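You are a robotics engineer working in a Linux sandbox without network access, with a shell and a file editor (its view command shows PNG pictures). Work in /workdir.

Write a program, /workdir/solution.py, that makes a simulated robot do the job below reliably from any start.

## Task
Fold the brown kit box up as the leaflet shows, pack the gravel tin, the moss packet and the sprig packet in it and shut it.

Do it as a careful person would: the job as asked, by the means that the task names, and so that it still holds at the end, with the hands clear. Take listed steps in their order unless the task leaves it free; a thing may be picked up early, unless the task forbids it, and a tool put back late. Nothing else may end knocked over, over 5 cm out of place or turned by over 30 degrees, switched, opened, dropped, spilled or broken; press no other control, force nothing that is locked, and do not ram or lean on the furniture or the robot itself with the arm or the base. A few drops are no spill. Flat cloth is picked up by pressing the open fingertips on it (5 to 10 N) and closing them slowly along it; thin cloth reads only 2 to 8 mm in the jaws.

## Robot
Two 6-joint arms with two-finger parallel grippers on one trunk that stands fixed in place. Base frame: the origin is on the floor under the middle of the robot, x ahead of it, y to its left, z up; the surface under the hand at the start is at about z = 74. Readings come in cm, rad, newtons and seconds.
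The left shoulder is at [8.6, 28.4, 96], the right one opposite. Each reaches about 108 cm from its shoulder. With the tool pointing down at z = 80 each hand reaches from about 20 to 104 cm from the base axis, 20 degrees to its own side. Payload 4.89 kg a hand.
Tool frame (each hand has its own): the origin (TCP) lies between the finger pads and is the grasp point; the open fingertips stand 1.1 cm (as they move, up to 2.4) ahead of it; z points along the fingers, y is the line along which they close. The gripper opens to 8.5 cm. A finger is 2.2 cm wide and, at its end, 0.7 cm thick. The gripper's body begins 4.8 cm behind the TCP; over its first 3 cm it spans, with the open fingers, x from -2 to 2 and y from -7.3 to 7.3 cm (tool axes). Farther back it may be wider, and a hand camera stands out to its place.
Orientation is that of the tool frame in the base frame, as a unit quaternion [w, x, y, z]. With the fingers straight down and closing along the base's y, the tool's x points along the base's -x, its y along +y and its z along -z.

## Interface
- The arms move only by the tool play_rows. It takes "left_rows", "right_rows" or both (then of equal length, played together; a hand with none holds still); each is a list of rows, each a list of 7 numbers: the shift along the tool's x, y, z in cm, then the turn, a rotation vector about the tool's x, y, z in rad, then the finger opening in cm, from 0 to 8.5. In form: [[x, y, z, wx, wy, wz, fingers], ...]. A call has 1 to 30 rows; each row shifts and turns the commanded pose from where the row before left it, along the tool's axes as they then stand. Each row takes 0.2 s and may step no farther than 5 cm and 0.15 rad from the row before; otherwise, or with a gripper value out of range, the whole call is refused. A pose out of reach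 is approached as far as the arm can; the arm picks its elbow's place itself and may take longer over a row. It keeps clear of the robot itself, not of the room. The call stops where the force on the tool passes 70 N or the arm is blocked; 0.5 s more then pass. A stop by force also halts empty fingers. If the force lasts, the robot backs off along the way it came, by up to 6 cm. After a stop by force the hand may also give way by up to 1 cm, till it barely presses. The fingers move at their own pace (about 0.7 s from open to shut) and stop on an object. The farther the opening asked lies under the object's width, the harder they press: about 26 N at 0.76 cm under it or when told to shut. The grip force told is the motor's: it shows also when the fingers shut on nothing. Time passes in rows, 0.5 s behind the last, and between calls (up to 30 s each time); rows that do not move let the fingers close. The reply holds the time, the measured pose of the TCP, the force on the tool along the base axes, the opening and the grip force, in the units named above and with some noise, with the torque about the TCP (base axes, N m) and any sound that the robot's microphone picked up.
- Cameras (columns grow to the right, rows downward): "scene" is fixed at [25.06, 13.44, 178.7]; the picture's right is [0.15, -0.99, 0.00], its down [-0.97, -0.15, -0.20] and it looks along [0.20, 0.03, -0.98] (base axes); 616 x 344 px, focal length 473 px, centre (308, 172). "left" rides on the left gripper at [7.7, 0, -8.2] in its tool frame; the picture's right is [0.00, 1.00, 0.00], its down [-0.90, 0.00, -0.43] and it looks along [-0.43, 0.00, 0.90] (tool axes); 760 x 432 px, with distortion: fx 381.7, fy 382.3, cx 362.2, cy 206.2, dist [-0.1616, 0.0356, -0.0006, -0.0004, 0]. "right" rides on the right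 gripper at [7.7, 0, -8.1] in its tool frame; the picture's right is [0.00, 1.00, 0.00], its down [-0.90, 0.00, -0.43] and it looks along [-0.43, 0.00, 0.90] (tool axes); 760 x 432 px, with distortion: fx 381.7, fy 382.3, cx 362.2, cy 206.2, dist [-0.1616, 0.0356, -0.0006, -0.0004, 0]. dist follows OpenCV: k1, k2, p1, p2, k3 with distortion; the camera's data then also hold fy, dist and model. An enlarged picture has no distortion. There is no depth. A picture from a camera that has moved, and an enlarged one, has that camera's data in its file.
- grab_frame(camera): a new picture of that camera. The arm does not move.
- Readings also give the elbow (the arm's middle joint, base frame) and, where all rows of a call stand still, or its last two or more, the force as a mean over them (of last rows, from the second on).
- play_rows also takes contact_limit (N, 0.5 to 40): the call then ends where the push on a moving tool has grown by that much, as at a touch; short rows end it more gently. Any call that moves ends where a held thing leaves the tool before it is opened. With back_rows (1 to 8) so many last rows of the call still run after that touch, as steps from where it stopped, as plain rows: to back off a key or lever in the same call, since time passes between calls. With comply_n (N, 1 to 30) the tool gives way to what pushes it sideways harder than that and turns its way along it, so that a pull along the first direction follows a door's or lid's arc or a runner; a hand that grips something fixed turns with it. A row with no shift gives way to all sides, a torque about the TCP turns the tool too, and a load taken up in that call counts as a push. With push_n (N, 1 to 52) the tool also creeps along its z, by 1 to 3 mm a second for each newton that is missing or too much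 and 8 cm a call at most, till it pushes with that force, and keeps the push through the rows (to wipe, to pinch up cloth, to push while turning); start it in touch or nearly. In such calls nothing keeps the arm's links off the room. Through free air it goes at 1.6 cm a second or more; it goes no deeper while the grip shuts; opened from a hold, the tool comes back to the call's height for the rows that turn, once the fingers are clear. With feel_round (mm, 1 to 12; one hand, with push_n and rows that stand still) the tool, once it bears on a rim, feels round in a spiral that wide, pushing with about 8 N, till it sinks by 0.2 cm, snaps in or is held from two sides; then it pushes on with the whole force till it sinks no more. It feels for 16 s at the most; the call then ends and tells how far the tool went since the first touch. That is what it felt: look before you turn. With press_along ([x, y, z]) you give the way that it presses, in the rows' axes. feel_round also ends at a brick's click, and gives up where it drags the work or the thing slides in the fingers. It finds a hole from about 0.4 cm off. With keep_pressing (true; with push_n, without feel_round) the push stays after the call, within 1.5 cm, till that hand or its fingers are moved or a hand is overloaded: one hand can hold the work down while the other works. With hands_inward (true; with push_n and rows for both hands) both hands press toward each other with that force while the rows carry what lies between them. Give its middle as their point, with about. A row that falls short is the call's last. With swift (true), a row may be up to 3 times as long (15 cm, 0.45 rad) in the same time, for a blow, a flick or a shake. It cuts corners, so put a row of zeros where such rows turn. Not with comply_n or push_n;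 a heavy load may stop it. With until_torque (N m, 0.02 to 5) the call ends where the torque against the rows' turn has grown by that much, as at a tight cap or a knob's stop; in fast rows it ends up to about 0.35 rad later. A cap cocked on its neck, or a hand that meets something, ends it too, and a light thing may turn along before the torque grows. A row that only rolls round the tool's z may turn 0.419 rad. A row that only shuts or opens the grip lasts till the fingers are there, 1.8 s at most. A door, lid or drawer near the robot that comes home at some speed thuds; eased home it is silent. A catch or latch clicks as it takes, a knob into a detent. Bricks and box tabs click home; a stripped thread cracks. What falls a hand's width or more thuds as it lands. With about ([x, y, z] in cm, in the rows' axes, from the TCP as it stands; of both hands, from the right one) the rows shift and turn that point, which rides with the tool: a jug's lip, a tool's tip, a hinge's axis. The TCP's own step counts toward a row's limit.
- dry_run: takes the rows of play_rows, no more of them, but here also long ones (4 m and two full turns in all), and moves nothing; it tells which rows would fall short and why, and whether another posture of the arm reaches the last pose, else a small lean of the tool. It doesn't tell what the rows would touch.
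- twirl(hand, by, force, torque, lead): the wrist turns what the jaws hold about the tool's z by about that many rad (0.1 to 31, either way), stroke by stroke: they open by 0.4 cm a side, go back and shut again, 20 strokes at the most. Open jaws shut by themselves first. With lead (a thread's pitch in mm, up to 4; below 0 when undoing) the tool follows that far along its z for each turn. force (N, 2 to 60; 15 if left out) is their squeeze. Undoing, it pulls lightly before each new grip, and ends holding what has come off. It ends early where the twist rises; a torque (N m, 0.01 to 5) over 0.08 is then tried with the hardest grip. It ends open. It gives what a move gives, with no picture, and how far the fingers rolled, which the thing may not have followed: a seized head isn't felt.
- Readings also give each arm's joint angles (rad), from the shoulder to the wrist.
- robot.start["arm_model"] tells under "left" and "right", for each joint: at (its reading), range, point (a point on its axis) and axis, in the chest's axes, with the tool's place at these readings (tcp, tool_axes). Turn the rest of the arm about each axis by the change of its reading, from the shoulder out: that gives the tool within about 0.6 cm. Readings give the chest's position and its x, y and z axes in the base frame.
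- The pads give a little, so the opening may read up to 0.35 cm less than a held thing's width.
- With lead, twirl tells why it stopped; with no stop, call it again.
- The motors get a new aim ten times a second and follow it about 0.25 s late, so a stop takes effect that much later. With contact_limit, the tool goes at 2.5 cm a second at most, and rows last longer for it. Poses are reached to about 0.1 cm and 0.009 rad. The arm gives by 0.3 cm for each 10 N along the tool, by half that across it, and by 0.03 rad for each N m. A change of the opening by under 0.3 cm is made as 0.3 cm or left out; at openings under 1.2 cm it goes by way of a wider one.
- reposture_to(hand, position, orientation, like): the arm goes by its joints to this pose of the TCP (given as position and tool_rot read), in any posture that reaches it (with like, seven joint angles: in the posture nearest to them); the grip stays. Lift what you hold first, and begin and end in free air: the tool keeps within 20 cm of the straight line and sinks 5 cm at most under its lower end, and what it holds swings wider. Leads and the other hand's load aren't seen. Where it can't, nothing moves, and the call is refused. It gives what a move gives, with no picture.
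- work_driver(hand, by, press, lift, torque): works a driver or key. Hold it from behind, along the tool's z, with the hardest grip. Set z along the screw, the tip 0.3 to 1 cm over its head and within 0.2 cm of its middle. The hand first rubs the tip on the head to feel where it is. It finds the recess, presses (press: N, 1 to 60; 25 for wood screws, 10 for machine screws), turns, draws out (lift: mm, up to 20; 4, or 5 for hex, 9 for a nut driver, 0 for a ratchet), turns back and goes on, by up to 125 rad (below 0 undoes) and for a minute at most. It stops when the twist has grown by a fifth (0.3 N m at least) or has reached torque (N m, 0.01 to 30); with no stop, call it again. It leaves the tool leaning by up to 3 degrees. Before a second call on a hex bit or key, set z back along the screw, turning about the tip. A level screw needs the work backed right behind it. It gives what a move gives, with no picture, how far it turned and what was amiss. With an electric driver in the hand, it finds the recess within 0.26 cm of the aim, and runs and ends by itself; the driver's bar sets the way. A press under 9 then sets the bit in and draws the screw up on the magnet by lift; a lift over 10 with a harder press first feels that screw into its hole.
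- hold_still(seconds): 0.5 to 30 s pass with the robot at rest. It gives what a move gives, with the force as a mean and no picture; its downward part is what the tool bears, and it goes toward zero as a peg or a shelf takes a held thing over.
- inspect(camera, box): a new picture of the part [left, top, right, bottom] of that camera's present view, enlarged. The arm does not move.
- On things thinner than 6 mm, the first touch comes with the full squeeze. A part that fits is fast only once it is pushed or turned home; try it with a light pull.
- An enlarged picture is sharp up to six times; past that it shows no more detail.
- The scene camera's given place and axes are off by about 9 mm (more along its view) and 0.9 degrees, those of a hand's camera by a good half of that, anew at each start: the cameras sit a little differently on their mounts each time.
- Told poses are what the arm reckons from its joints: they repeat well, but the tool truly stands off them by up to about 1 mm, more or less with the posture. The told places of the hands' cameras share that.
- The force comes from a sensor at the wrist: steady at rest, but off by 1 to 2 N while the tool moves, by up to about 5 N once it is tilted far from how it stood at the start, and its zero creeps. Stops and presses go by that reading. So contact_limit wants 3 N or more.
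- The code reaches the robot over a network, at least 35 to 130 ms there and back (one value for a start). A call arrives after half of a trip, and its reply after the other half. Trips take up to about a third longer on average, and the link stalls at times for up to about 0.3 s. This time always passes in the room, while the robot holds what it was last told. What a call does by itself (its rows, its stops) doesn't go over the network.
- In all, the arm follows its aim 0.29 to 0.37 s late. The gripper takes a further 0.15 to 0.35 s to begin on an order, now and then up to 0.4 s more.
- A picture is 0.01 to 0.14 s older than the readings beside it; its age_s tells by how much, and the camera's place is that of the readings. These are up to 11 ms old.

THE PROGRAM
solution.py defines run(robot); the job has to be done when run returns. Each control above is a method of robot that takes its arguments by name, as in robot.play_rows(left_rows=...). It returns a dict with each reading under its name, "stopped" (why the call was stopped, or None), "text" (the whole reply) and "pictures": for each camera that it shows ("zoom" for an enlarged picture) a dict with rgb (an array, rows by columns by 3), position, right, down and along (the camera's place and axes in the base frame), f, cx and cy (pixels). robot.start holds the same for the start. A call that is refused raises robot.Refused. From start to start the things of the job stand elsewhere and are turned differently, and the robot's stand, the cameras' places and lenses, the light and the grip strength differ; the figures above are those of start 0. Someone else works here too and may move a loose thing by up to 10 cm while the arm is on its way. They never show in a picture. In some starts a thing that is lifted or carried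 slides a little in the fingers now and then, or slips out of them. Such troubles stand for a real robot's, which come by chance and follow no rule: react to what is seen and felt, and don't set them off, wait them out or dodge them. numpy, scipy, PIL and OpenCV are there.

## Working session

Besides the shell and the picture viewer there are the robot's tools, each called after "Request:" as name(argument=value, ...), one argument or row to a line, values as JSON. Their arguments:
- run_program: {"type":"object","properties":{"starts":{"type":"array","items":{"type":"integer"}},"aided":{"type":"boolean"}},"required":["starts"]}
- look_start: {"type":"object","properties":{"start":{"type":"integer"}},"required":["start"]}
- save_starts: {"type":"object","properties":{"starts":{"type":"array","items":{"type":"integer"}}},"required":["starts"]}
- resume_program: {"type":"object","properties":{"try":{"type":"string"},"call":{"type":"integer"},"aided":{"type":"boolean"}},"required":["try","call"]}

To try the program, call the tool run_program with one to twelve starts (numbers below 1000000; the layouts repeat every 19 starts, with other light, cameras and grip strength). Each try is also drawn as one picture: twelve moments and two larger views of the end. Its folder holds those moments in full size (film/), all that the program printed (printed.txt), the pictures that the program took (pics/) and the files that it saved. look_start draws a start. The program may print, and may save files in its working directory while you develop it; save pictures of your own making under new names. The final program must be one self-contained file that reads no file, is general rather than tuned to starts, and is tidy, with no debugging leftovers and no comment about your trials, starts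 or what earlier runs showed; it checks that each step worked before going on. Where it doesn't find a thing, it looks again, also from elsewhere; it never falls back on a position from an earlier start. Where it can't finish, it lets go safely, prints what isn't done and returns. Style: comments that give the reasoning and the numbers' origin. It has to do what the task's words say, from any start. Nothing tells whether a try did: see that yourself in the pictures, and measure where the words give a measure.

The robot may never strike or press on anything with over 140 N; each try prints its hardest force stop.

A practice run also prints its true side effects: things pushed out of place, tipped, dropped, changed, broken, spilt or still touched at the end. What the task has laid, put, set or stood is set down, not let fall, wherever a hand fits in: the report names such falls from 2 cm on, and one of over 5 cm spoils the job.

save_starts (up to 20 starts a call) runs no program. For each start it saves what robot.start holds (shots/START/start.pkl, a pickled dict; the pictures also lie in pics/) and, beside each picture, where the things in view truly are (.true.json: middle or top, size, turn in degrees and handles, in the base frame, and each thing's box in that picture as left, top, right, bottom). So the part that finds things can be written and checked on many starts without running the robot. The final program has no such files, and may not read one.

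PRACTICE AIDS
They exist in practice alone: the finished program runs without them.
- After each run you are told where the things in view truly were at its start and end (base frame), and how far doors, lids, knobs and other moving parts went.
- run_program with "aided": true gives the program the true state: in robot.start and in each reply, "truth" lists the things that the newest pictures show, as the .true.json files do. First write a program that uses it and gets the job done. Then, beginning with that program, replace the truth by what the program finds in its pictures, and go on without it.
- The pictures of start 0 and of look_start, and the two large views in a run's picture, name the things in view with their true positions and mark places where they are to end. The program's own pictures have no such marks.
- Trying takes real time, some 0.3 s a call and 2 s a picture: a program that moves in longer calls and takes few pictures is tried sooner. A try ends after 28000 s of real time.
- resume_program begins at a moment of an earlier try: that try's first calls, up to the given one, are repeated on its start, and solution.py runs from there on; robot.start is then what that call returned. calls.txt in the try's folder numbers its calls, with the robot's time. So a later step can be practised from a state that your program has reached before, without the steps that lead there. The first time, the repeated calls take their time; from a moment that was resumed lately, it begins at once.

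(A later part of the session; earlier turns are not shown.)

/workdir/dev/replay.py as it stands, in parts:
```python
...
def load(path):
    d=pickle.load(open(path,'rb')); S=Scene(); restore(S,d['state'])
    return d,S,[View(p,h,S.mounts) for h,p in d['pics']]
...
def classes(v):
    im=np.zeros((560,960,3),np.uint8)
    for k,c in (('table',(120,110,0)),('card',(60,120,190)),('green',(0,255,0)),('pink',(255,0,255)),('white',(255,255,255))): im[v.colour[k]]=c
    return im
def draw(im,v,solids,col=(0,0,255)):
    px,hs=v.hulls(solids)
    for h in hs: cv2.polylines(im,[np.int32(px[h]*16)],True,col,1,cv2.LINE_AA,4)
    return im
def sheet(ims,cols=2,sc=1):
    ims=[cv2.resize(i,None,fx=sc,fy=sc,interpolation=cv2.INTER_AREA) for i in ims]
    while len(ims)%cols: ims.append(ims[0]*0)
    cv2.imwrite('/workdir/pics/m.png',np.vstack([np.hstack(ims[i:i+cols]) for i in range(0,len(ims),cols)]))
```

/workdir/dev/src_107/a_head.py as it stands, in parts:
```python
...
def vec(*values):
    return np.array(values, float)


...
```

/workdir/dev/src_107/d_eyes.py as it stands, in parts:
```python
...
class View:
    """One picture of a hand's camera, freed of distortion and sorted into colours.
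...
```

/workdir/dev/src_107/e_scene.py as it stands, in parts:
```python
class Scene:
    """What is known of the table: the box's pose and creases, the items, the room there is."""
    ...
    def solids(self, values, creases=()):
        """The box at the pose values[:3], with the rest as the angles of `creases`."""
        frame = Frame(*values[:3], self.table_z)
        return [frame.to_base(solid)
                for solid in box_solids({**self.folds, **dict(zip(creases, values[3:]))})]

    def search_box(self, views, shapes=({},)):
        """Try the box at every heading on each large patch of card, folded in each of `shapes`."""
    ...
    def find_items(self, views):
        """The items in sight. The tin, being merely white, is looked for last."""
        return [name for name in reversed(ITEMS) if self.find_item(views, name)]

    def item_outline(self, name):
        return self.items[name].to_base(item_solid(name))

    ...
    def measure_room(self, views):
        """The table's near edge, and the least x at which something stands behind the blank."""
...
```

View /workdir/pics/m.png

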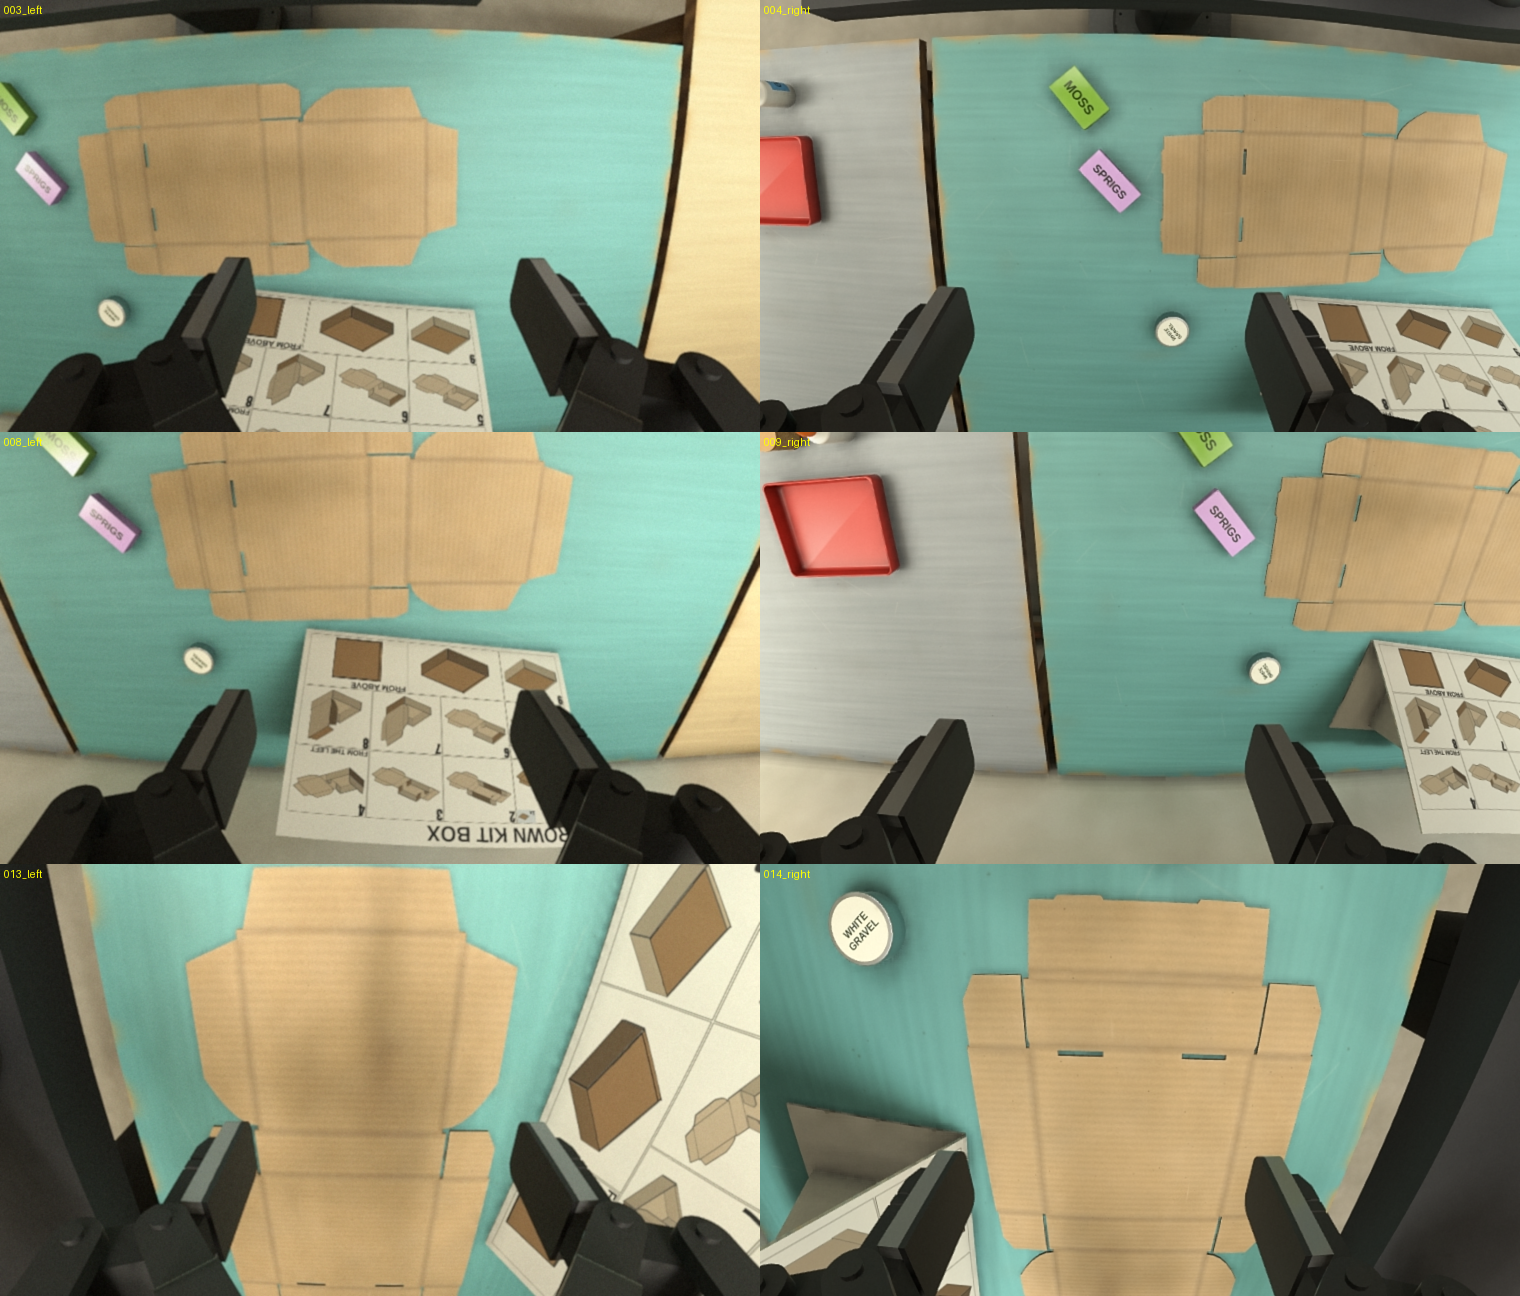

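```bash
cd /workdir && cat > dev/surv.py <<'E'
import glob,json,sys,os
exec(open('/workdir/dev/replay.py').read())
from PIL import Image
def pic(f):
    p=json.load(open(f[:-4]+'.json')); p['rgb']=np.array(Image.open(f).convert('RGB')); return p
def survey(d):
    fs=[f for f in sorted(glob.glob(d+'/pics/*.png')) if not os.path.basename(f).startswith('000')][:4]
    S=Scene(); V=[View(pic(f),'left' if 'left' in os.path.basename(f) else 'right',S.mounts) for f in fs]
    S.search_box(V); names=S.find_items(V); S.measure_room(V)
    return S,V,names
if __name__=='__main__':
    S,V,names=survey(sys.argv[1])
    print(vec(S.box.x,S.box.y,S.box.yaw),names,{n:vec(f.x,f.y,f.yaw) for n,f in S.items.items()},S.near_edge,S.far_limit)
    sheet([draw(classes(v),v,S.solids((S.box.x,S.box.y,S.box.yaw))+[S.item_outline(n) for n in S.items]) for v in V])
E
cat runs/109_start56/pics/003_left.json; python3 dev/surv.py runs/109_start56
```

```text
{"position": [32.74, 40.01, 128.71], "right": [0.0064, 1.0, 0.0002], "down": [0.9795, -0.0063, 0.2013], "along": [0.2013, -0.0011, -0.9796], "f": 381.7, "cx": 362.2, "cy": 206.2, "fy": 382.3, "dist": [-0.1616, 0.0356, -0.0006, -0.0004, 0], "model": "radial", "age_s": 0.044}[41.94 15.53  2.  ] ['gravel tin'] {'gravel tin': array([63.23, -3.53,  0.  ])} 19.0 41.5
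```

View /workdir/pics/m.png

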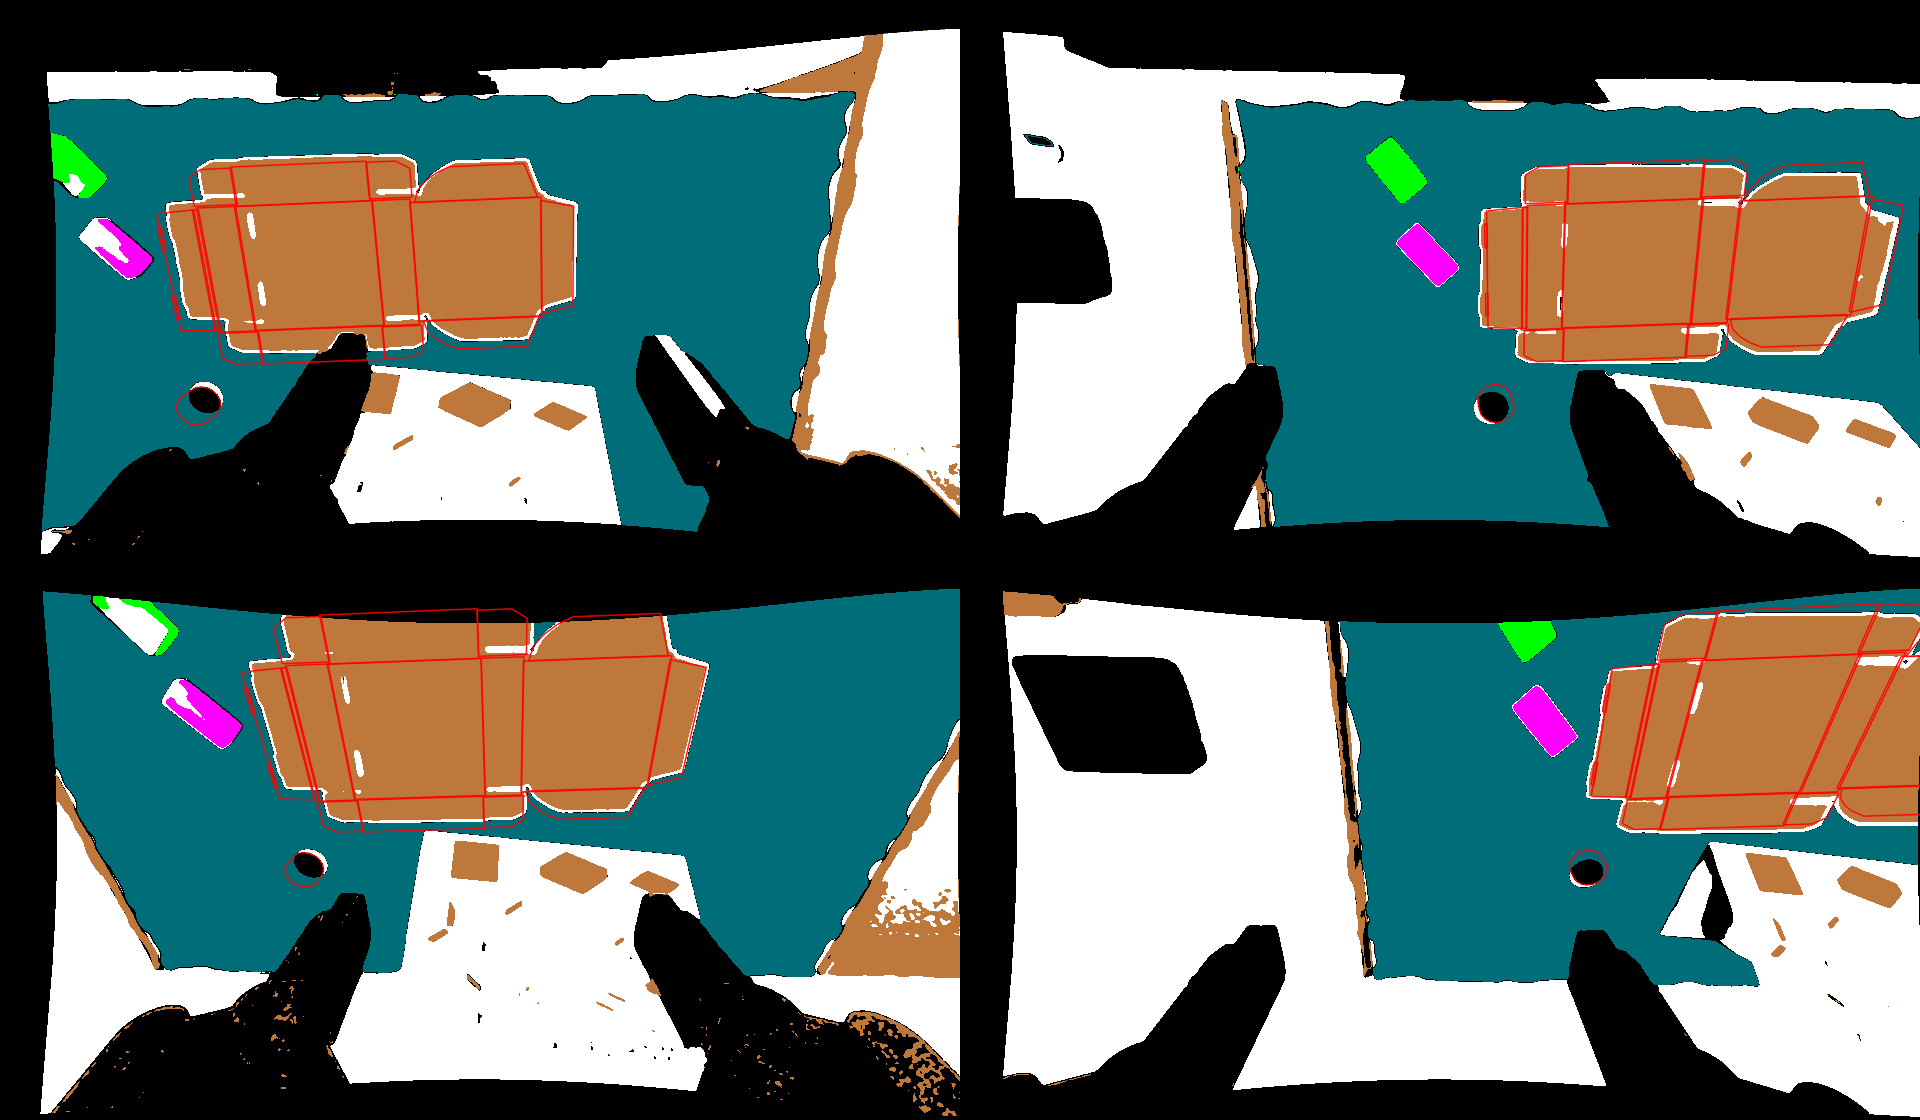

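```bash
cd /workdir && sed -n 330,846p src/f_job.py
```

```text
        arms.go("right", self.tip((-1, -5.6, 6), tool(-X), 0), step=0.4)
        if np.linalg.norm(arms.force("right")) < 3:  # its two creases push back with about 9 N
            raise Trouble("the front wall has not come along")
        for opening in (1.4, 2.8, 4.3):
            arms.go("right", self.tip((-1, -6, 6), tool(-X), opening, 1), step=0.3)
        # The near ear has been swept along and props the inner wall. Each time the wall is eased,
        # the ear springs half of the way back.
        for height in (5, 6.2) * 4:
            arms.go("right", self.tip((-1, -6.05, height), tool(-X), 4.3, 1), step=0.4)

    def hook_front_wall(self):
        """The same for a wall that has been rolled before and has sprung out again.

        The outer finger pushes the front wall up, and the inner one comes down on the inner wall.
        """
        arms, slanted = self.arms, tool(-X, 0, -45)
        arms.press("left", 15)
        up = [vec(-1, -HALF_Y - 4.5 * cos(a) - 0.2, 4.5 * sin(a)) for a in range(30, 91, 10)]
        arms.go("right", self.tip(up[0] - 7 * slanted[:, 2], slanted, 8.5, -1))
        arms.go("right", [self.tip(point, slanted, 8.5, -1) for point in up], step=1)
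        for opening in (7, 5.5, 4.3):
            arms.go("right", self.tip(up[-1], slanted, opening, -1), step=0.5)
        arms.go("right", [self.tip(up[-1], tool(-X, 0, lean), 4.3, -1) for lean in (-30, -15, 0)],
                step=0.5)

    def lock_front_wall(self):
        """Roll the level inner wall down between the right hand's fingers and seat its tabs."""
        arms = self.arms

        def at(y, z, opening, finger=0):
            return self.tip((-1, y, z), tool(-X), opening, finger)

        # The inner finger bends the inner wall down, and the two walls are then drawn together.
        arms.go("right", at(-6.05, 1.9, 4.3, 1), step=0.4)
        for opening, height in ((3, 1.5), (2, 1.6)):
            arms.go("right", at(-10, height, opening, -1), step=0.3)
        # The tabs drag on the floor unless the hand rises a little as it shuts.
        for height in (1.9, 2.2, 2.5, 2.8, 3.1):
            arms.go("right", [at(-9.15, height, 0)] * 3, step=0.15)
            if arms.width("right") < 1.25:
                break
        if not 2.5 * CARD < arms.width("right") < 2.1:
            raise Trouble("the rolled wall is not between the fingers")
        # The pads, sliding down the pinched wall at about 33 N, draw the tabs into the slots.
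        for _ in range(4):
            loose = arms.width("right") + 0.6
            arms.grip("right", loose)
            arms.go("right", [at(WALL_MIDDLE, 3.4, loose)] + [at(WALL_MIDDLE, 3.4, 0)] * 4,
                    step=0.5)
            arms.go("right", at(WALL_MIDDLE - 0.15, 0.4, 0), step=0.15)
            arms.go("right", at(WALL_MIDDLE, 1.5, 0))
            if self.tabs_are_home():
                break
        arms.grip("right", 4)
        arms.go("right", at(WALL_MIDDLE, 8, 4))
        self.press_wall_top()
        if not self.tabs_are_home():
            raise Trouble("the tabs have not clicked into their slots")

    def tabs_are_home(self):
        """Each of the two tabs clicks as its slot takes it; nothing else here clicks."""
        return self.arms.clicks >= 2

    def press_wall_top(self):
        """Seat the inner wall fully: 30 N on its upper crease, long enough for that to set."""
        above, on, below = (self.tip((-1, -8.9, RIM + z), tool(-X), 0) for z in (4, 0.6, -1.5))
        self.arms.go("right", [above] * 4 + [on])
        self.arms.go("right", below, step=0.1, touch=38)
        self.arms.wait(4)
        self.arms.go("right", above)

    def roll_front_wall(self):
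        """Steps 4 to 6: the front wall up, over the ears, and its tabs into the floor's slots.

        The far side is held upright all the while, or the front wall would slip between the two
        splayed sides.
        """
        arms, folds = self.arms, self.scene.folds
        holder, grip_point = tool(Y, 0, 30), vec(HALF_X, 2, 2.3)
        self.hover(lambda: dict(left=self.tip((9.9, 4, 12), holder, 4),
                                right=self.tip((0, -22, 18), tool(-Y), 8.5)),
                   hands=["right"], creases=SIDE_WALLS)
        arms.travel(right=self.tip((-1, -25, 12), tool(-X, 0, -30), 0))
        # The far side leans out, so the open fingers come down astride it 0.75 cm farther out.
        arms.go("left", self.tip((9.9, 2, 8), holder, 4))
        if arms.go("left", self.tip((9.9, 2, 2.3), holder, 4), step=0.5, touch=8):
            raise Trouble("a finger has landed on the far side")
        arms.go("left", [self.tip(grip_point, holder, 2.5)] + [self.tip(grip_point, holder, 0)] * 4)
        self.check_pinch("left", CARD)
        if folds.get("front wall", 0) > 80:  # rolled in already, with the tabs beside their slots
            arms.press("left", 15)
            arms.go("right", self.tip((-1, -6.05, 9), tool(-X), 4.3, 1))
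        elif folds.get("wall top", 0) + folds.get("inner wall", 0) > 55:
            self.hook_front_wall()
        else:
            self.bend_front_wall_over(grip_point, holder)
        folds.update({"front wall": 50, "wall top": 45, "inner wall": 55})  # if it springs out
        self.lock_front_wall()
        self.unpinch("left")
        folds.update(TRAY)

    def raise_back_wall(self):
        """Step 7. Pushing on the lid would bend the lid's own crease instead, so the lid stays
        on the table and the tray is stood up over the back wall's crease and let down again.

        The left hand keeps the crease on the table. The half newton metre that it takes would
        turn the card between the pads, so the right hand pushes from under the floor.
        """
        arms, point, rotation = self.arms, vec(HALF_X, 7.2, 1.9), tool(Y, 0, -45)
        lifter = tool(-X, 0, -40)

        def rocking(angles):
            return [self.rocked(point - 0.1 * Z, rotation, vec(0, HALF_Y, 0.05), -a)
                    for a in angles]

        def lifting(angles):
            # The floor's front edge lies on the finger's flank at first, later on its tip.
            return [self.tip(vec(-3, HALF_Y, 0) + turn(X, -a)
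                             @ (0, -17.4, -np.interp(a, (20, 35, 50, 90), (2.6, 1.85, 1.25, 0.6))),
                             lifter, 0) for a in angles]

        self.overview()
        aside = self.tip((-3, -36, 16), lifter, 0)
        arms.travel(right=aside)
        self.pinch("left", point, rotation, CARD)
        arms.go("left", rocking(range(0, 21, 5)), step=0.5)
        arms.go("right", self.tip((-3, -14, 5), lifter, 0))
        arms.go("right", [self.tip((-3, y, 1.1), lifter, 0) for y in (-11.5, -9)] + lifting([20]),
                step=1)
        arms.move(left=rocking(range(20, 93, 4)), right=lifting(range(20, 93, 4)), step=1.5)
        arms.wait(6)
        arms.go("right", [self.tip((-3, -12, 22), lifter, 0), aside])
        arms.go("left", rocking(range(90, -1, -5)), step=0.5)
        self.unpinch("left")
        self.scene.folds.update({"back wall": 30, "lid": 0})
        self.overview(BACK)
        if self.scene.folds["back wall"] < 17:  # under the lid's weight it comes back to 30
            raise Trouble("the back wall has not kept its crease")

    def in_box(self, name):
        return name in self.scene.items and np.abs(
            self.scene.box.from_base(self.scene.item_outline(name))[:, :2]).max() < HALF_Y

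    def sighted(self, name, x, y, height):
        """Take a picture from over a point of the table; tells whether the item is in it."""
        pose = Frame(0, 0, 0, self.scene.table_z).tip((x, y, height), tool(-X), 8.5)
        self.arms.travel(right=pose._replace(position=pose.position + too_close("right", pose)))
        return name in self.scene.find_items(self.views("right"))

    def look_closely(self, name):
        """Look from right above the item's last place, then from aside, out of the glare."""
        for dx, dy, height in ((0, 0, 14), (-4, -7, 18), (-6, 0, 28), (0, 0, 14)):
            before = self.scene.items[name]
            if self.sighted(name, before.x + dx, before.y + dy, height) and np.linalg.norm(
                    self.scene.items[name].origin - before.origin) < 3:
                return True
        return False

    def search_table(self, name):
        """From 40 cm up, these views between them cover all the table that the arm reaches."""
        spots = ((45, 0), (45, -25), (65, -25), (65, 0), (45, 22), (30, -12), (32, 22))
        return any(self.sighted(name, x, y, 40) and self.look_closely(name) for x, y in spots)

    def look_for(self, name):
        """Look where the item was seen last, then all over the table, then at the front wall."""
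        if name in self.scene.items and self.look_closely(name) or self.search_table(name):
            return
        self.rake_front_wall(ITEMS[name].spot[0])
        if not self.search_table(name):
            raise Trouble(f"the {name} is nowhere to be seen")

    def draw_along(self, start, shift, lowest):
        """Come down over `start` with the shut fingers and draw what they meet along by `shift`.

        Tells whether they met something above the height `lowest`.
        """
        arms, table = self.arms, Frame(*start[:2], 0, self.scene.table_z)
        rotation = tool(shift / np.linalg.norm(shift) * (-1 if shift[0] > 0.5 else 1))
        arms.travel(right=table.tip(10 * Z, rotation, 0))
        met = arms.go("right", table.tip(lowest * Z, rotation, 0), step=0.3, touch=4)
        arms.shift("right", -0.15 * Z)
        # The pads creep over it by a fifth of their way.
        arms.shift("right", 1.2 * shift, step=0.4, touch=12)
        arms.shift("right", 8 * Z)
        return met

    def steady_box(self):
        """Hold the box by its lid, or it would slide along with an item that is drawn in it."""
        self.overview(BACK)
        self.hold_down("left", (0, 20), 5, force=15)

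    def rake_front_wall(self, x):
        """An item that slips as it crosses the wall may stay on it, or on its edge beside it.

        The fingers first draw it off by its top. Once they fit behind it, they tip it over.
        """
        self.steady_box()
        box = self.scene.box
        # 1.9 cm from the wall's middle the fingers just pass it. At 3.4 cm they clear an item that
        # lies flat and meet one on its edge, the lowest of which is 4 cm tall.
        for side in (1, -1):
            for _ in range(3):
                if not self.draw_along(box.to_base((x, WALL_MIDDLE + 1.9 * side, 0)),
                                       box.rotation @ (0, 4 * side, 0), 3.4):
                    break
        self.let_go()

    def best_grip(self, name, shift=(0, 0)):
        """The freest grip across an item, were it moved by `shift`: clearance, frame, opening."""
        scene, item, (length, width) = self.scene, self.scene.items[name], ITEMS[name][:2]
        grips = []
        for yaw in (0, 30, -30, 60, -60, 90) if length == width else [item.yaw]:
            for opening in (width + 2.5, width + 1.3):
                frame = Frame(item.x + shift[0], item.y + shift[1], yaw, scene.table_z)
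                # The fingers' backs, and the links that stand out 3.5 cm over their tips.
                hand = [(x, sign * (opening / 2 + y), z) for x in (-1.3, 0, 1.3) for sign in (1, -1)
                        for y, z in ((0, 0.8), (0.6, 0.8), (1.25, 1.4), (1.65, 4.3), (2.05, 4.3))]
                grips.append((min(scene.clearance(frame.to_base(hand), name), 0.5), frame, opening))
        return max(grips, key=lambda grip: grip[0])

    def nudge(self, name):
        """Draw an item clear of its neighbours with the fingertips on its top."""
        scene, item = self.scene, self.scene.items[name]
        low, high = scene.near_edge + 6, scene.far_limit - 6

        def merit(shift):
            way = [scene.item_outline(name) + part * shift for part in (0.3, 0.6, 1)]
            if (not min(low, item.x) <= item.x + shift[0] <= max(high, item.x)
                    or scene.clearance(np.concatenate(way), name) < -0.1):
                return -9
            return self.best_grip(name, shift)[0]

        shift = max((length * vec(cos(a), sin(a), 0) for length in (2, 4, 6)
                     for a in range(0, 360, 30)), key=merit)
        with suppress(*self.arms.hitches):  # the grip is worth trying all the same
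            if self.in_box(name):
                self.steady_box()
            self.draw_along(item.origin + 0.5 * shift / np.linalg.norm(shift), shift, 1.5)
        self.let_go()

    def tip_over(self, name, frame):
        """Lay an item flat that stands on its edge along the x of `frame`, on its freer side.

        The fingers come down 0.6 cm beside it and push at 3.2 cm, far over its 2 cm wide foot.
        """
        self.let_go()
        ways = sorted((sign * frame.rotation @ Y for sign in (1, -1)),
                      key=lambda way: way @ (frame.origin - self.scene.box.origin))
        way = max(ways, key=lambda way: self.best_grip(name, 3 * way)[0])
        self.draw_along(frame.origin - 2.7 * way, 3 * way, 3.2)

    def pack_item(self, name, insist):
        arms, spot = self.arms, ITEMS[name].spot
        _, frame, opening = self.best_grip(name)
        # Close to the robot, the wrist (26 cm over the tips) leans away from its own arm.
        shift = too_close("right", frame.tip((0, 0, 0.8), tool(-X), opening)) @ frame.rotation
        rotation = tool(-X, *np.degrees(shift[:2] / 26))
        floor = CARD * self.in_box(name)
        arms.travel(right=frame.tip((0, 0, 8), rotation, opening))
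        arms.go("right", frame.tip((0, 0, floor + 0.8), rotation, opening), step=0.5, touch=5)
        # Shutting on the top of an item that has been moved would flip it. A stop that keeps
        # coming is from a wall or a neighbour, and the item may then be in reach all the same.
        if self.fingertips("right")[2] > (2 * ITEM_HEIGHT if insist else floor + 1.4):
            raise Trouble(f"a finger has landed on the {name} or on something beside it")
        arms.grip("right", 0)
        width = arms.width("right")
        if abs(width - ITEM_HEIGHT) < 0.45:
            self.tip_over(name, frame)
            raise Trouble(f"the {name} stood on its edge")
        # The pads' give takes up to 0.35 cm off the reading. The three items differ by more.
        if not -0.45 < width - ITEMS[name].width < 0.3:
            raise Trouble(f"the {name} is not between the fingers")

        def carry(frame, points, **options):
            poses = [frame.tip(point, rotation, width)._replace(opening=0) for point in points]
            arms.go("right", poses, carrying=True, **options)
            if arms.width("right") < width - 0.5:
                raise Trouble(f"the {name} has slipped from the fingers")

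        # A slip must not let it fall far, so it is carried just over the other items (tips at
        # 4 cm) and raised only to cross the wall (tips at 8 cm).
        height, way = 4, [(spot[0], -17, 4), (spot[0], -17, 8), (spot[0], -3, 8)]
        if self.in_box(name):
            way = []
        elif self.fingertips("right")[1] > -17:
            height, way = 8, way[2:]
        carry(frame, [(0, 0, height)], step=3)
        carry(self.scene.box, way + [(*spot, 4)], step=3)
        carry(self.scene.box, [(*spot, 0.6 + CARD)], step=0.4, touch=4)
        self.set_down.add(name)
        self.scene.items[name] = Frame(*self.scene.box.to_base((*spot, 0))[:2], self.scene.box.yaw,
                                       self.scene.table_z)
        arms.grip("right", min(width + 1.1, 8.5))
        arms.shift("right", 9 * Z)

    def pack(self):
        """In the task's order. An item that has merely fallen in is taken up and laid properly."""
        for name in ITEMS:
            for attempt in range(6):
                if name in self.set_down and self.in_box(name):
                    break
                self.set_down.discard(name)
                self.overview(BACK)
                self.look_for(name)
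                # After three misses, something unseen may be in the fingers' way.
                if self.best_grip(name)[0] < 0 or attempt == 3:
                    self.nudge(name)
                    self.look_for(name)
                try:
                    self.pack_item(name, insist=attempt > 1)
                except self.arms.hitches as trouble:
                    print(f"Trying again: {trouble}")
                    self.let_go()
                self.look_for(name)
            if not self.in_box(name):
                raise Trouble(f"the {name} does not get into the box")
        if not all(map(self.in_box, ITEMS)):  # the last look has taken in all three
            raise Trouble("an item has left the box")

    def draw_tray_over(self):
        """To where the items lay, so that the left arm reaches round the lid."""
        self.place = self.work_place(-8)
        self.overview(BACK)
        if self.scene.box.gap(self.place) > 2:
            self.bring_to_place()

    def fold_wings_and_flap(self):
        """Step 8, with the lid laid on the table for it.

        The wings must stand square to pass inside the side walls. The flap is left at about 63
        degrees: it then springs against the front wall and keeps the lid shut.
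        """
        self.arms.travel(left=self.tip((0, 46, 22), tool(Y), 8.5))
        self.hold_down("right", (0, 19.5), -25)
        self.scene.folds.update({"back wall": 0, "lid": 0})
        self.look_from_back()
        fold = partial(self.crease, "left", (0, FLAP_HINGE), Y, FLAP_END - FLAP_HINGE, tool(-X),
                       110, opening=3)
        self.fold_until("flap", 45, 62, fold, self.look_from_back)
        self.scene.folds["flap"] = 62  # from behind, its outline is the same at 115 degrees
        for side, sx in SIDES.items():
            fold = partial(self.crease, "left", (sx * WING_HINGE, 28), sx * X,
                           WING_END - WING_HINGE, tool(Y), 160)
            self.fold_until(f"{side} wing", 75, 92, fold, self.look_from_back)
        self.arms.ease_off("right", 12 * Z)

    def behind(self, hinge, reach, angle):
        """The left hand's shut fingers on the outside of a panel that stands at `angle`."""
        pusher = tool(Y, 0, 45)
        along, outer = vec(0, cos(angle), sin(angle)), vec(0, sin(angle), -cos(angle))
        corners = np.outer((1.1, -1.1), pusher[:, 0])
        return self.tip(hinge + touching(corners, along, outer, reach), pusher, 0)

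    def stand_lid_up(self):
        """Tip the tray forward to get a finger under the lid's end, and lead the lid up."""
        arms, pusher, point = self.arms, tool(Y, 0, 45), vec(0, WALL_MIDDLE, 2.4)

        def tipped(angles):
            return [self.rocked(point, tool(-X), vec(0, -HALF_Y - CARD / 2, 0), a) for a in angles]

        def under_end(angles):
            # Back wall and lid are 23.6 cm long together; the fingers reach 2.5 cm under the end.
            return [self.tip(BACK_CREASE + 23.75 * vec(0, cos(a), sin(a)) + pusher @ (1.1, 0, 2.5),
                             pusher, 0) for a in angles]

        self.pinch("right", point, tool(-X), 3 * CARD)
        arms.travel(left=self.tip((0, 40, 10), pusher, 0))
        arms.go("left", self.tip((0, 37, 2), pusher, 0))
        arms.go("right", tipped(range(2, 13, 2)), step=0.5)
        arms.go("left", under_end([9]), step=1)
        arms.move(left=under_end((10, 14, 18)), right=tipped((8, 4, 0)), step=1)
        arms.go("left", under_end(range(22, 47, 4))
                + [self.behind(BACK_CREASE, 21, a) for a in range(50, 96, 5)], step=2)
        arms.go("left", [self.behind(LID_CREASE, reach, 98) for reach in (14, 12, 10)], step=1.5)
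        self.unpinch("right", 5)

    def lean_lid_over(self):
        """Bend the lid's own crease to 65 degrees, while the right hand holds the front wall.

        The fingers' slanted ends come down on the wall's outer edge, and so also bar its way.
        """
        arms, holder = self.arms, tool(-Y, 0, -40)
        arms.go("right", [self.tip((0, y, z), holder, 6) for y, z in ((-12, 8), (-10, 6.8))])
        if not arms.go("right", self.tip((0, -10, 4.5), holder, 6), step=0.15, touch=3):
            raise Trouble("the front wall is not felt where it is seen")
        arms.press("right", 10)
        if self.fingertips("right")[2] < RIM - 1:
            raise Trouble("the fingers have slid off the front wall")
        arms.go("left", [self.behind(LID_CREASE, 10, a) for a in range(100, 141, 5)], step=1.5)
        arms.wait(3)
        arms.ease_off("right", 0.6 * Z)
        arms.go("right", self.tip((0, -22, 14), holder, 6))
        arms.go("left", [self.behind(LID_CREASE, reach, a)
                         for a, reach in ((145, 9.3), (150, 8.6), (155, 8))], step=1.5)
        self.scene.folds.update({"back wall": 90, "lid": 64})
        self.look_from_front()

    def tuck_flap(self):
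        """The right hand straddles the lid's front corner, which it bends in and leads down."""
        arms, backstop = self.arms, tool(Y, 0, 30)

        def astride(gape, out, hinge_y):
            """One finger on the lid, which gapes by `gape`, and one on the flap.

            With `out` at 0 they hold the flap square. The pushed back wall gives to `hinge_y`.
            """
            along, outer = vec(0, -cos(gape), sin(gape)), vec(0, sin(gape), cos(gape))
            reach = FLAP_HINGE - LID_HINGE + out - 7 * cos(22)
            return self.tip(vec(0, hinge_y, LID_CREASE[2]) + reach * along + CARD / 2 * outer,
                            tool(-X, 0, gape - 22), 7, 1)

        arms.go("right", [self.tip((0, -16, 22), tool(-X), 7), astride(40, 3, HALF_Y)])
        arms.go("right", [astride(gape, 3, HALF_Y) for gape in (35, 30, 24)], step=1.5)
        # The lid is now under the right hand; the left one goes behind the box as a backstop.
        arms.go("left", [self.tip((0, 7, 14), tool(Y, 0, 45), 0)]
                + [self.tip(point, backstop, 8.5) for point in ((0, 16, 12), (0, 14, 1))])
        arms.go("left", self.tip((0, 11.15, 1), backstop, 8.5), step=1)
        arms.go("right", [astride(24, out, 10.35) for out in (1.5, 0.5, -0.5)]
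                + [astride(gape, -0.5, 10.35) for gape in (20, 16, 13, 10)], step=0.5)
        arms.go("right", [astride(gape, 2.5, 10.65) for gape in (10, 6, 3, 0, -1)], step=0.5)
        arms.wait(3)
        arms.shift("right", 10 * Z)
        arms.go("left", [self.tip((0, 15, 3), backstop, 8.5), self.tip((0, 30, 20), backstop, 8.5)])

    def lid_gape(self):
        self.overview(BACK)
        return 180 - self.scene.folds["back wall"] - self.scene.folds["lid"]

    def shut(self):
        """Step 9, from wherever the lid stands. Within 12 degrees of shut, its flap is in."""
        folds, gape = self.scene.folds, self.lid_gape()
        if gape > 140:
            self.stand_lid_up()
        elif gape > 12:
            self.arms.travel(left=self.tip((0, 32, 18), tool(Y, 0, 45), 0),
                             right=self.tip((0, -22, 14), tool(-Y, 0, -40), 0))
        if gape > 12:
            self.lean_lid_over()
            self.tuck_flap()
            folds.update({"back wall": 88, "lid": 92, "flap": 75})
            gape = self.lid_gape()
        if gape < 12:
            self.press_wall_top()  # handling the tray lets the rolled wall creep up
            gape = self.lid_gape()
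        if gape > 4 or folds["back wall"] < 80:  # 4 degrees are what the view is good for
            raise Trouble("the lid stands open")

    # ---- carrying on after trouble

    def let_go(self):
        """Set down what hangs in the fingers, open them and draw both hands back and up."""
        arms, hitches = self.arms, self.arms.hitches
        arms.wait(1)  # fingers that have lost their load take that long to shut
        for hand in ("right", "left"):
            height = arms.fingertips(hand)[2] - self.scene.table_z
            with suppress(*hitches):
                if arms.width(hand) > arms.aim[hand].opening + 1.5 and height > 1.5:
                    arms.shift(hand, (1 - height) * Z, step=0.4, touch=4)
            if height < 24:
                with suppress(*hitches):
                    arms.grip(hand, min(max(arms.width(hand) + 1.5, 3), 8.5))
                    arms.ease_off(hand, -8 * arms.aim[hand].rotation[:, 2])
                with suppress(*hitches):
                    arms.shift(hand, max(0, self.scene.table_z + 26 - arms.fingertips(hand)[2]) * Z)

    def find_box_again(self):
        """After trouble the box may have moved and its loose panels may stand otherwise."""
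        # Should the box have to be searched for, these are the shapes that a step can leave it in.
        if self.tabs_are_home():
            self.scene.folds.update(TRAY)
            loose, angles = BACK, [(0, 0), (25, 0), (75, 50), (88, 92)]
        else:
            loose = ("front wall", "wall top", "inner wall", *SIDE_WALLS)
            angles = [(5, 0, 0), (50, 45, 55), (90, 80, 100, 90, 90)]
        try:
            self.overview(loose)
        except Trouble:
            self.scan_table([{**self.scene.folds, **dict(zip(loose, shape))} for shape in angles])
            self.overview(loose)
        if self.scene.box.gap(self.place) > 5:
            self.bring_to_place()

    def work(self, steps):
        """Each step has four attempts."""
        for index, step in enumerate(steps):
            for attempt in range(4):
                try:
                    if attempt and self.place is not None:
                        self.find_box_again()
                    step()
                    break
                except self.arms.hitches as trouble:
                    print(f"Trouble in {step.__name__}: {trouble}")
                    self.let_go()
            else:
                print("Not done:", ", ".join(left.__name__ for left in steps[index:]))
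                return
        print("The box is folded, packed and shut.")


def touching(corners, along, outer, reach):
    """Where fingertips must be, from a hinge, to touch a panel `reach` cm along its outer face.

    `corners` are the fingers' corners as seen from the tips. The contact passes smoothly from
    one corner to the next as the panel turns.
    """
    depth = -corners @ outer
    weights = np.exp(4 * (depth - depth.max()))
    contact = weights @ corners / weights.sum()
    return (reach - contact @ along) * along + (CARD / 2 + depth.max()) * outer


def run(robot):
    job = Job(robot)
    job.work([job.survey, job.square_up, job.calibrate, job.raise_sides, job.fold_front_ears,
              job.fold_back_ears, job.roll_front_wall, job.raise_back_wall, job.pack,
              job.draw_tray_over, job.fold_wings_and_flap, job.shut])
```

```bash
cd /workdir && cat src/c_shapes.py; nproc; ls runs | wc -l
```

```text
# ---------------------------------------------------------------- shapes

# The kit's blank as measured lying flat, in the box frame. Hinges lie in the middle of the card.
CARD = 0.3
HALF_X, HALF_Y = 9.15, 9.65  # the floor
WALL = 5.3
EAR_HINGE = 9.35
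FRONT_END = -21.0  # the tips of the inner wall's tabs
LID_HINGE, FLAP_HINGE, FLAP_END = 14.95, 33.25, 37.8
WING_HINGE, WING_END = 8.67, 13.25
RIM = WALL + CARD  # the walls' tops over the table
WALL_MIDDLE = -9.32  # the rolled front wall is three layers thick
BACK_CREASE, LID_CREASE = vec(0, HALF_Y, CARD / 2), vec(0, HALF_Y, CARD / 2 + WALL)  # box shut
SIDES = {"far": 1, "near": -1}
ENDS = {"front": -1, "back": 1}
SIDE_WALLS = ("far side", "near side")  # each ear that is folded makes them sag a few degrees
# The creases that the locked front wall holds square.
TRAY = dict.fromkeys([*SIDE_WALLS, "far front ear", "near front ear", "front wall", "wall top",
                      "inner wall"], 90)
BACK = ("back wall", "lid")  # the two that stay loose until the box is shut

Panel = namedtuple("Panel", "parent hinge outward outline")


def mirrored(*half):
    return [(sign * x, y) for x, y in half for sign in (1, -1)]


def list_panels():
    """The panels, each after the one it hangs on; all outlines are convex."""
    panels = {
        "floor": Panel(None, (0, 0), Y, mirrored((HALF_X, -HALF_Y), (HALF_X, HALF_Y))),
        "front wall": Panel("floor", (0, -HALF_Y), -Y, mirrored((9.15, -HALF_Y), (9.15, -14.96))),
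        "wall top": Panel("front wall", (0, -14.96), -Y, mirrored((8.9, -14.96), (8.9, -15.63))),
        "inner wall": Panel("wall top", (0, -15.63), -Y, mirrored((8.9, -15.63), (8.6, -20.7))),
        "back wall": Panel("floor", (0, HALF_Y), Y, mirrored((9.15, HALF_Y), (9.15, LID_HINGE))),
        "lid": Panel("back wall", (0, LID_HINGE), Y,
                     mirrored((WING_HINGE, LID_HINGE), (WING_HINGE, FLAP_HINGE))),
        "flap": Panel("lid", (0, FLAP_HINGE), Y, mirrored((8.2, FLAP_HINGE), (7.2, FLAP_END))),
    }
    top = HALF_X + WALL
    wing = [(WING_HINGE, 15.6), (10.3, 16.15), (11.5, 17.35), (12.5, 18.9), (WING_END, 20.7),
            (WING_END, 30.95), (WING_HINGE, 32.8)]
    ear = [(9.4, EAR_HINGE), (14.3, EAR_HINGE), (14.3, 13.4), (13.3, 15.25), (9.4, 15.25)]
    for side, sx in SIDES.items():
        panels[f"{side} side"] = Panel("floor", (sx * HALF_X, 0), sx * X, [
            (sx * x, sy * EAR_HINGE) for x in (HALF_X, top) for sy in (1, -1)])
        for end, sy in ENDS.items():
            panels[f"{side} {end} ear"] = Panel(f"{side} side", (0, sy * EAR_HINGE), sy * Y,
                                                [(sx * x, sy * y) for x, y in ear])
        panels[f"{side} tab"] = Panel("inner wall", (0, -20.7), -Y, [
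            (sx * x, y) for x in (3.4, 6.8) for y in (-20.7, FRONT_END)])
        panels[f"{side} wing"] = Panel("lid", (sx * WING_HINGE, 0), sx * X,
                                       [(sx * x, y) for x, y in wing])
    return panels


PANELS = list_panels()


def prism(outline, height):
    return np.array([(x, y, z) for z in (0, height) for x, y in outline], float)


def box_solids(folds):
    """The corners of every panel in the box frame, with the creases bent by `folds`."""
    placed, solids = {None: (np.eye(3), np.zeros(3))}, []
    for name, panel in PANELS.items():
        rotation, offset = placed[panel.parent]
        if folds.get(name):
            hinge = vec(*panel.hinge, CARD / 2)
            bend = turn(np.cross(panel.outward, Z), folds[name])
            rotation, offset = rotation @ bend, offset + rotation @ (hinge - bend @ hinge)
        placed[name] = rotation, offset
        solids.append(prism(panel.outline, CARD) @ rotation.T + offset)
    return solids


# The things to pack: measured length (along their own x) and width, colour, spot in the box.
# The box fills from the back, and each spot leaves the opened fingers room at the walls.
Item = namedtuple("Item", "length width colour spot")
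ITEM_HEIGHT = 2.0
ITEMS = {
    "gravel tin": Item(5.3, 5.3, "white", (4.4, 3.0)),
    "moss packet": Item(7.5, 4.5, "green", (-3.2, 3.0)),
    "sprig packet": Item(8.5, 4.0, "pink", (0.0, -3.5)),
}


def item_solid(name):
    length, width = ITEMS[name][:2]
    if length == width:
        outline = [(width / 2 * cos(a), width / 2 * sin(a)) for a in range(0, 360, 20)]
    else:
        outline = mirrored((length / 2, -width / 2), (length / 2, width / 2))
    return prism(outline, ITEM_HEIGHT)


2
185
```

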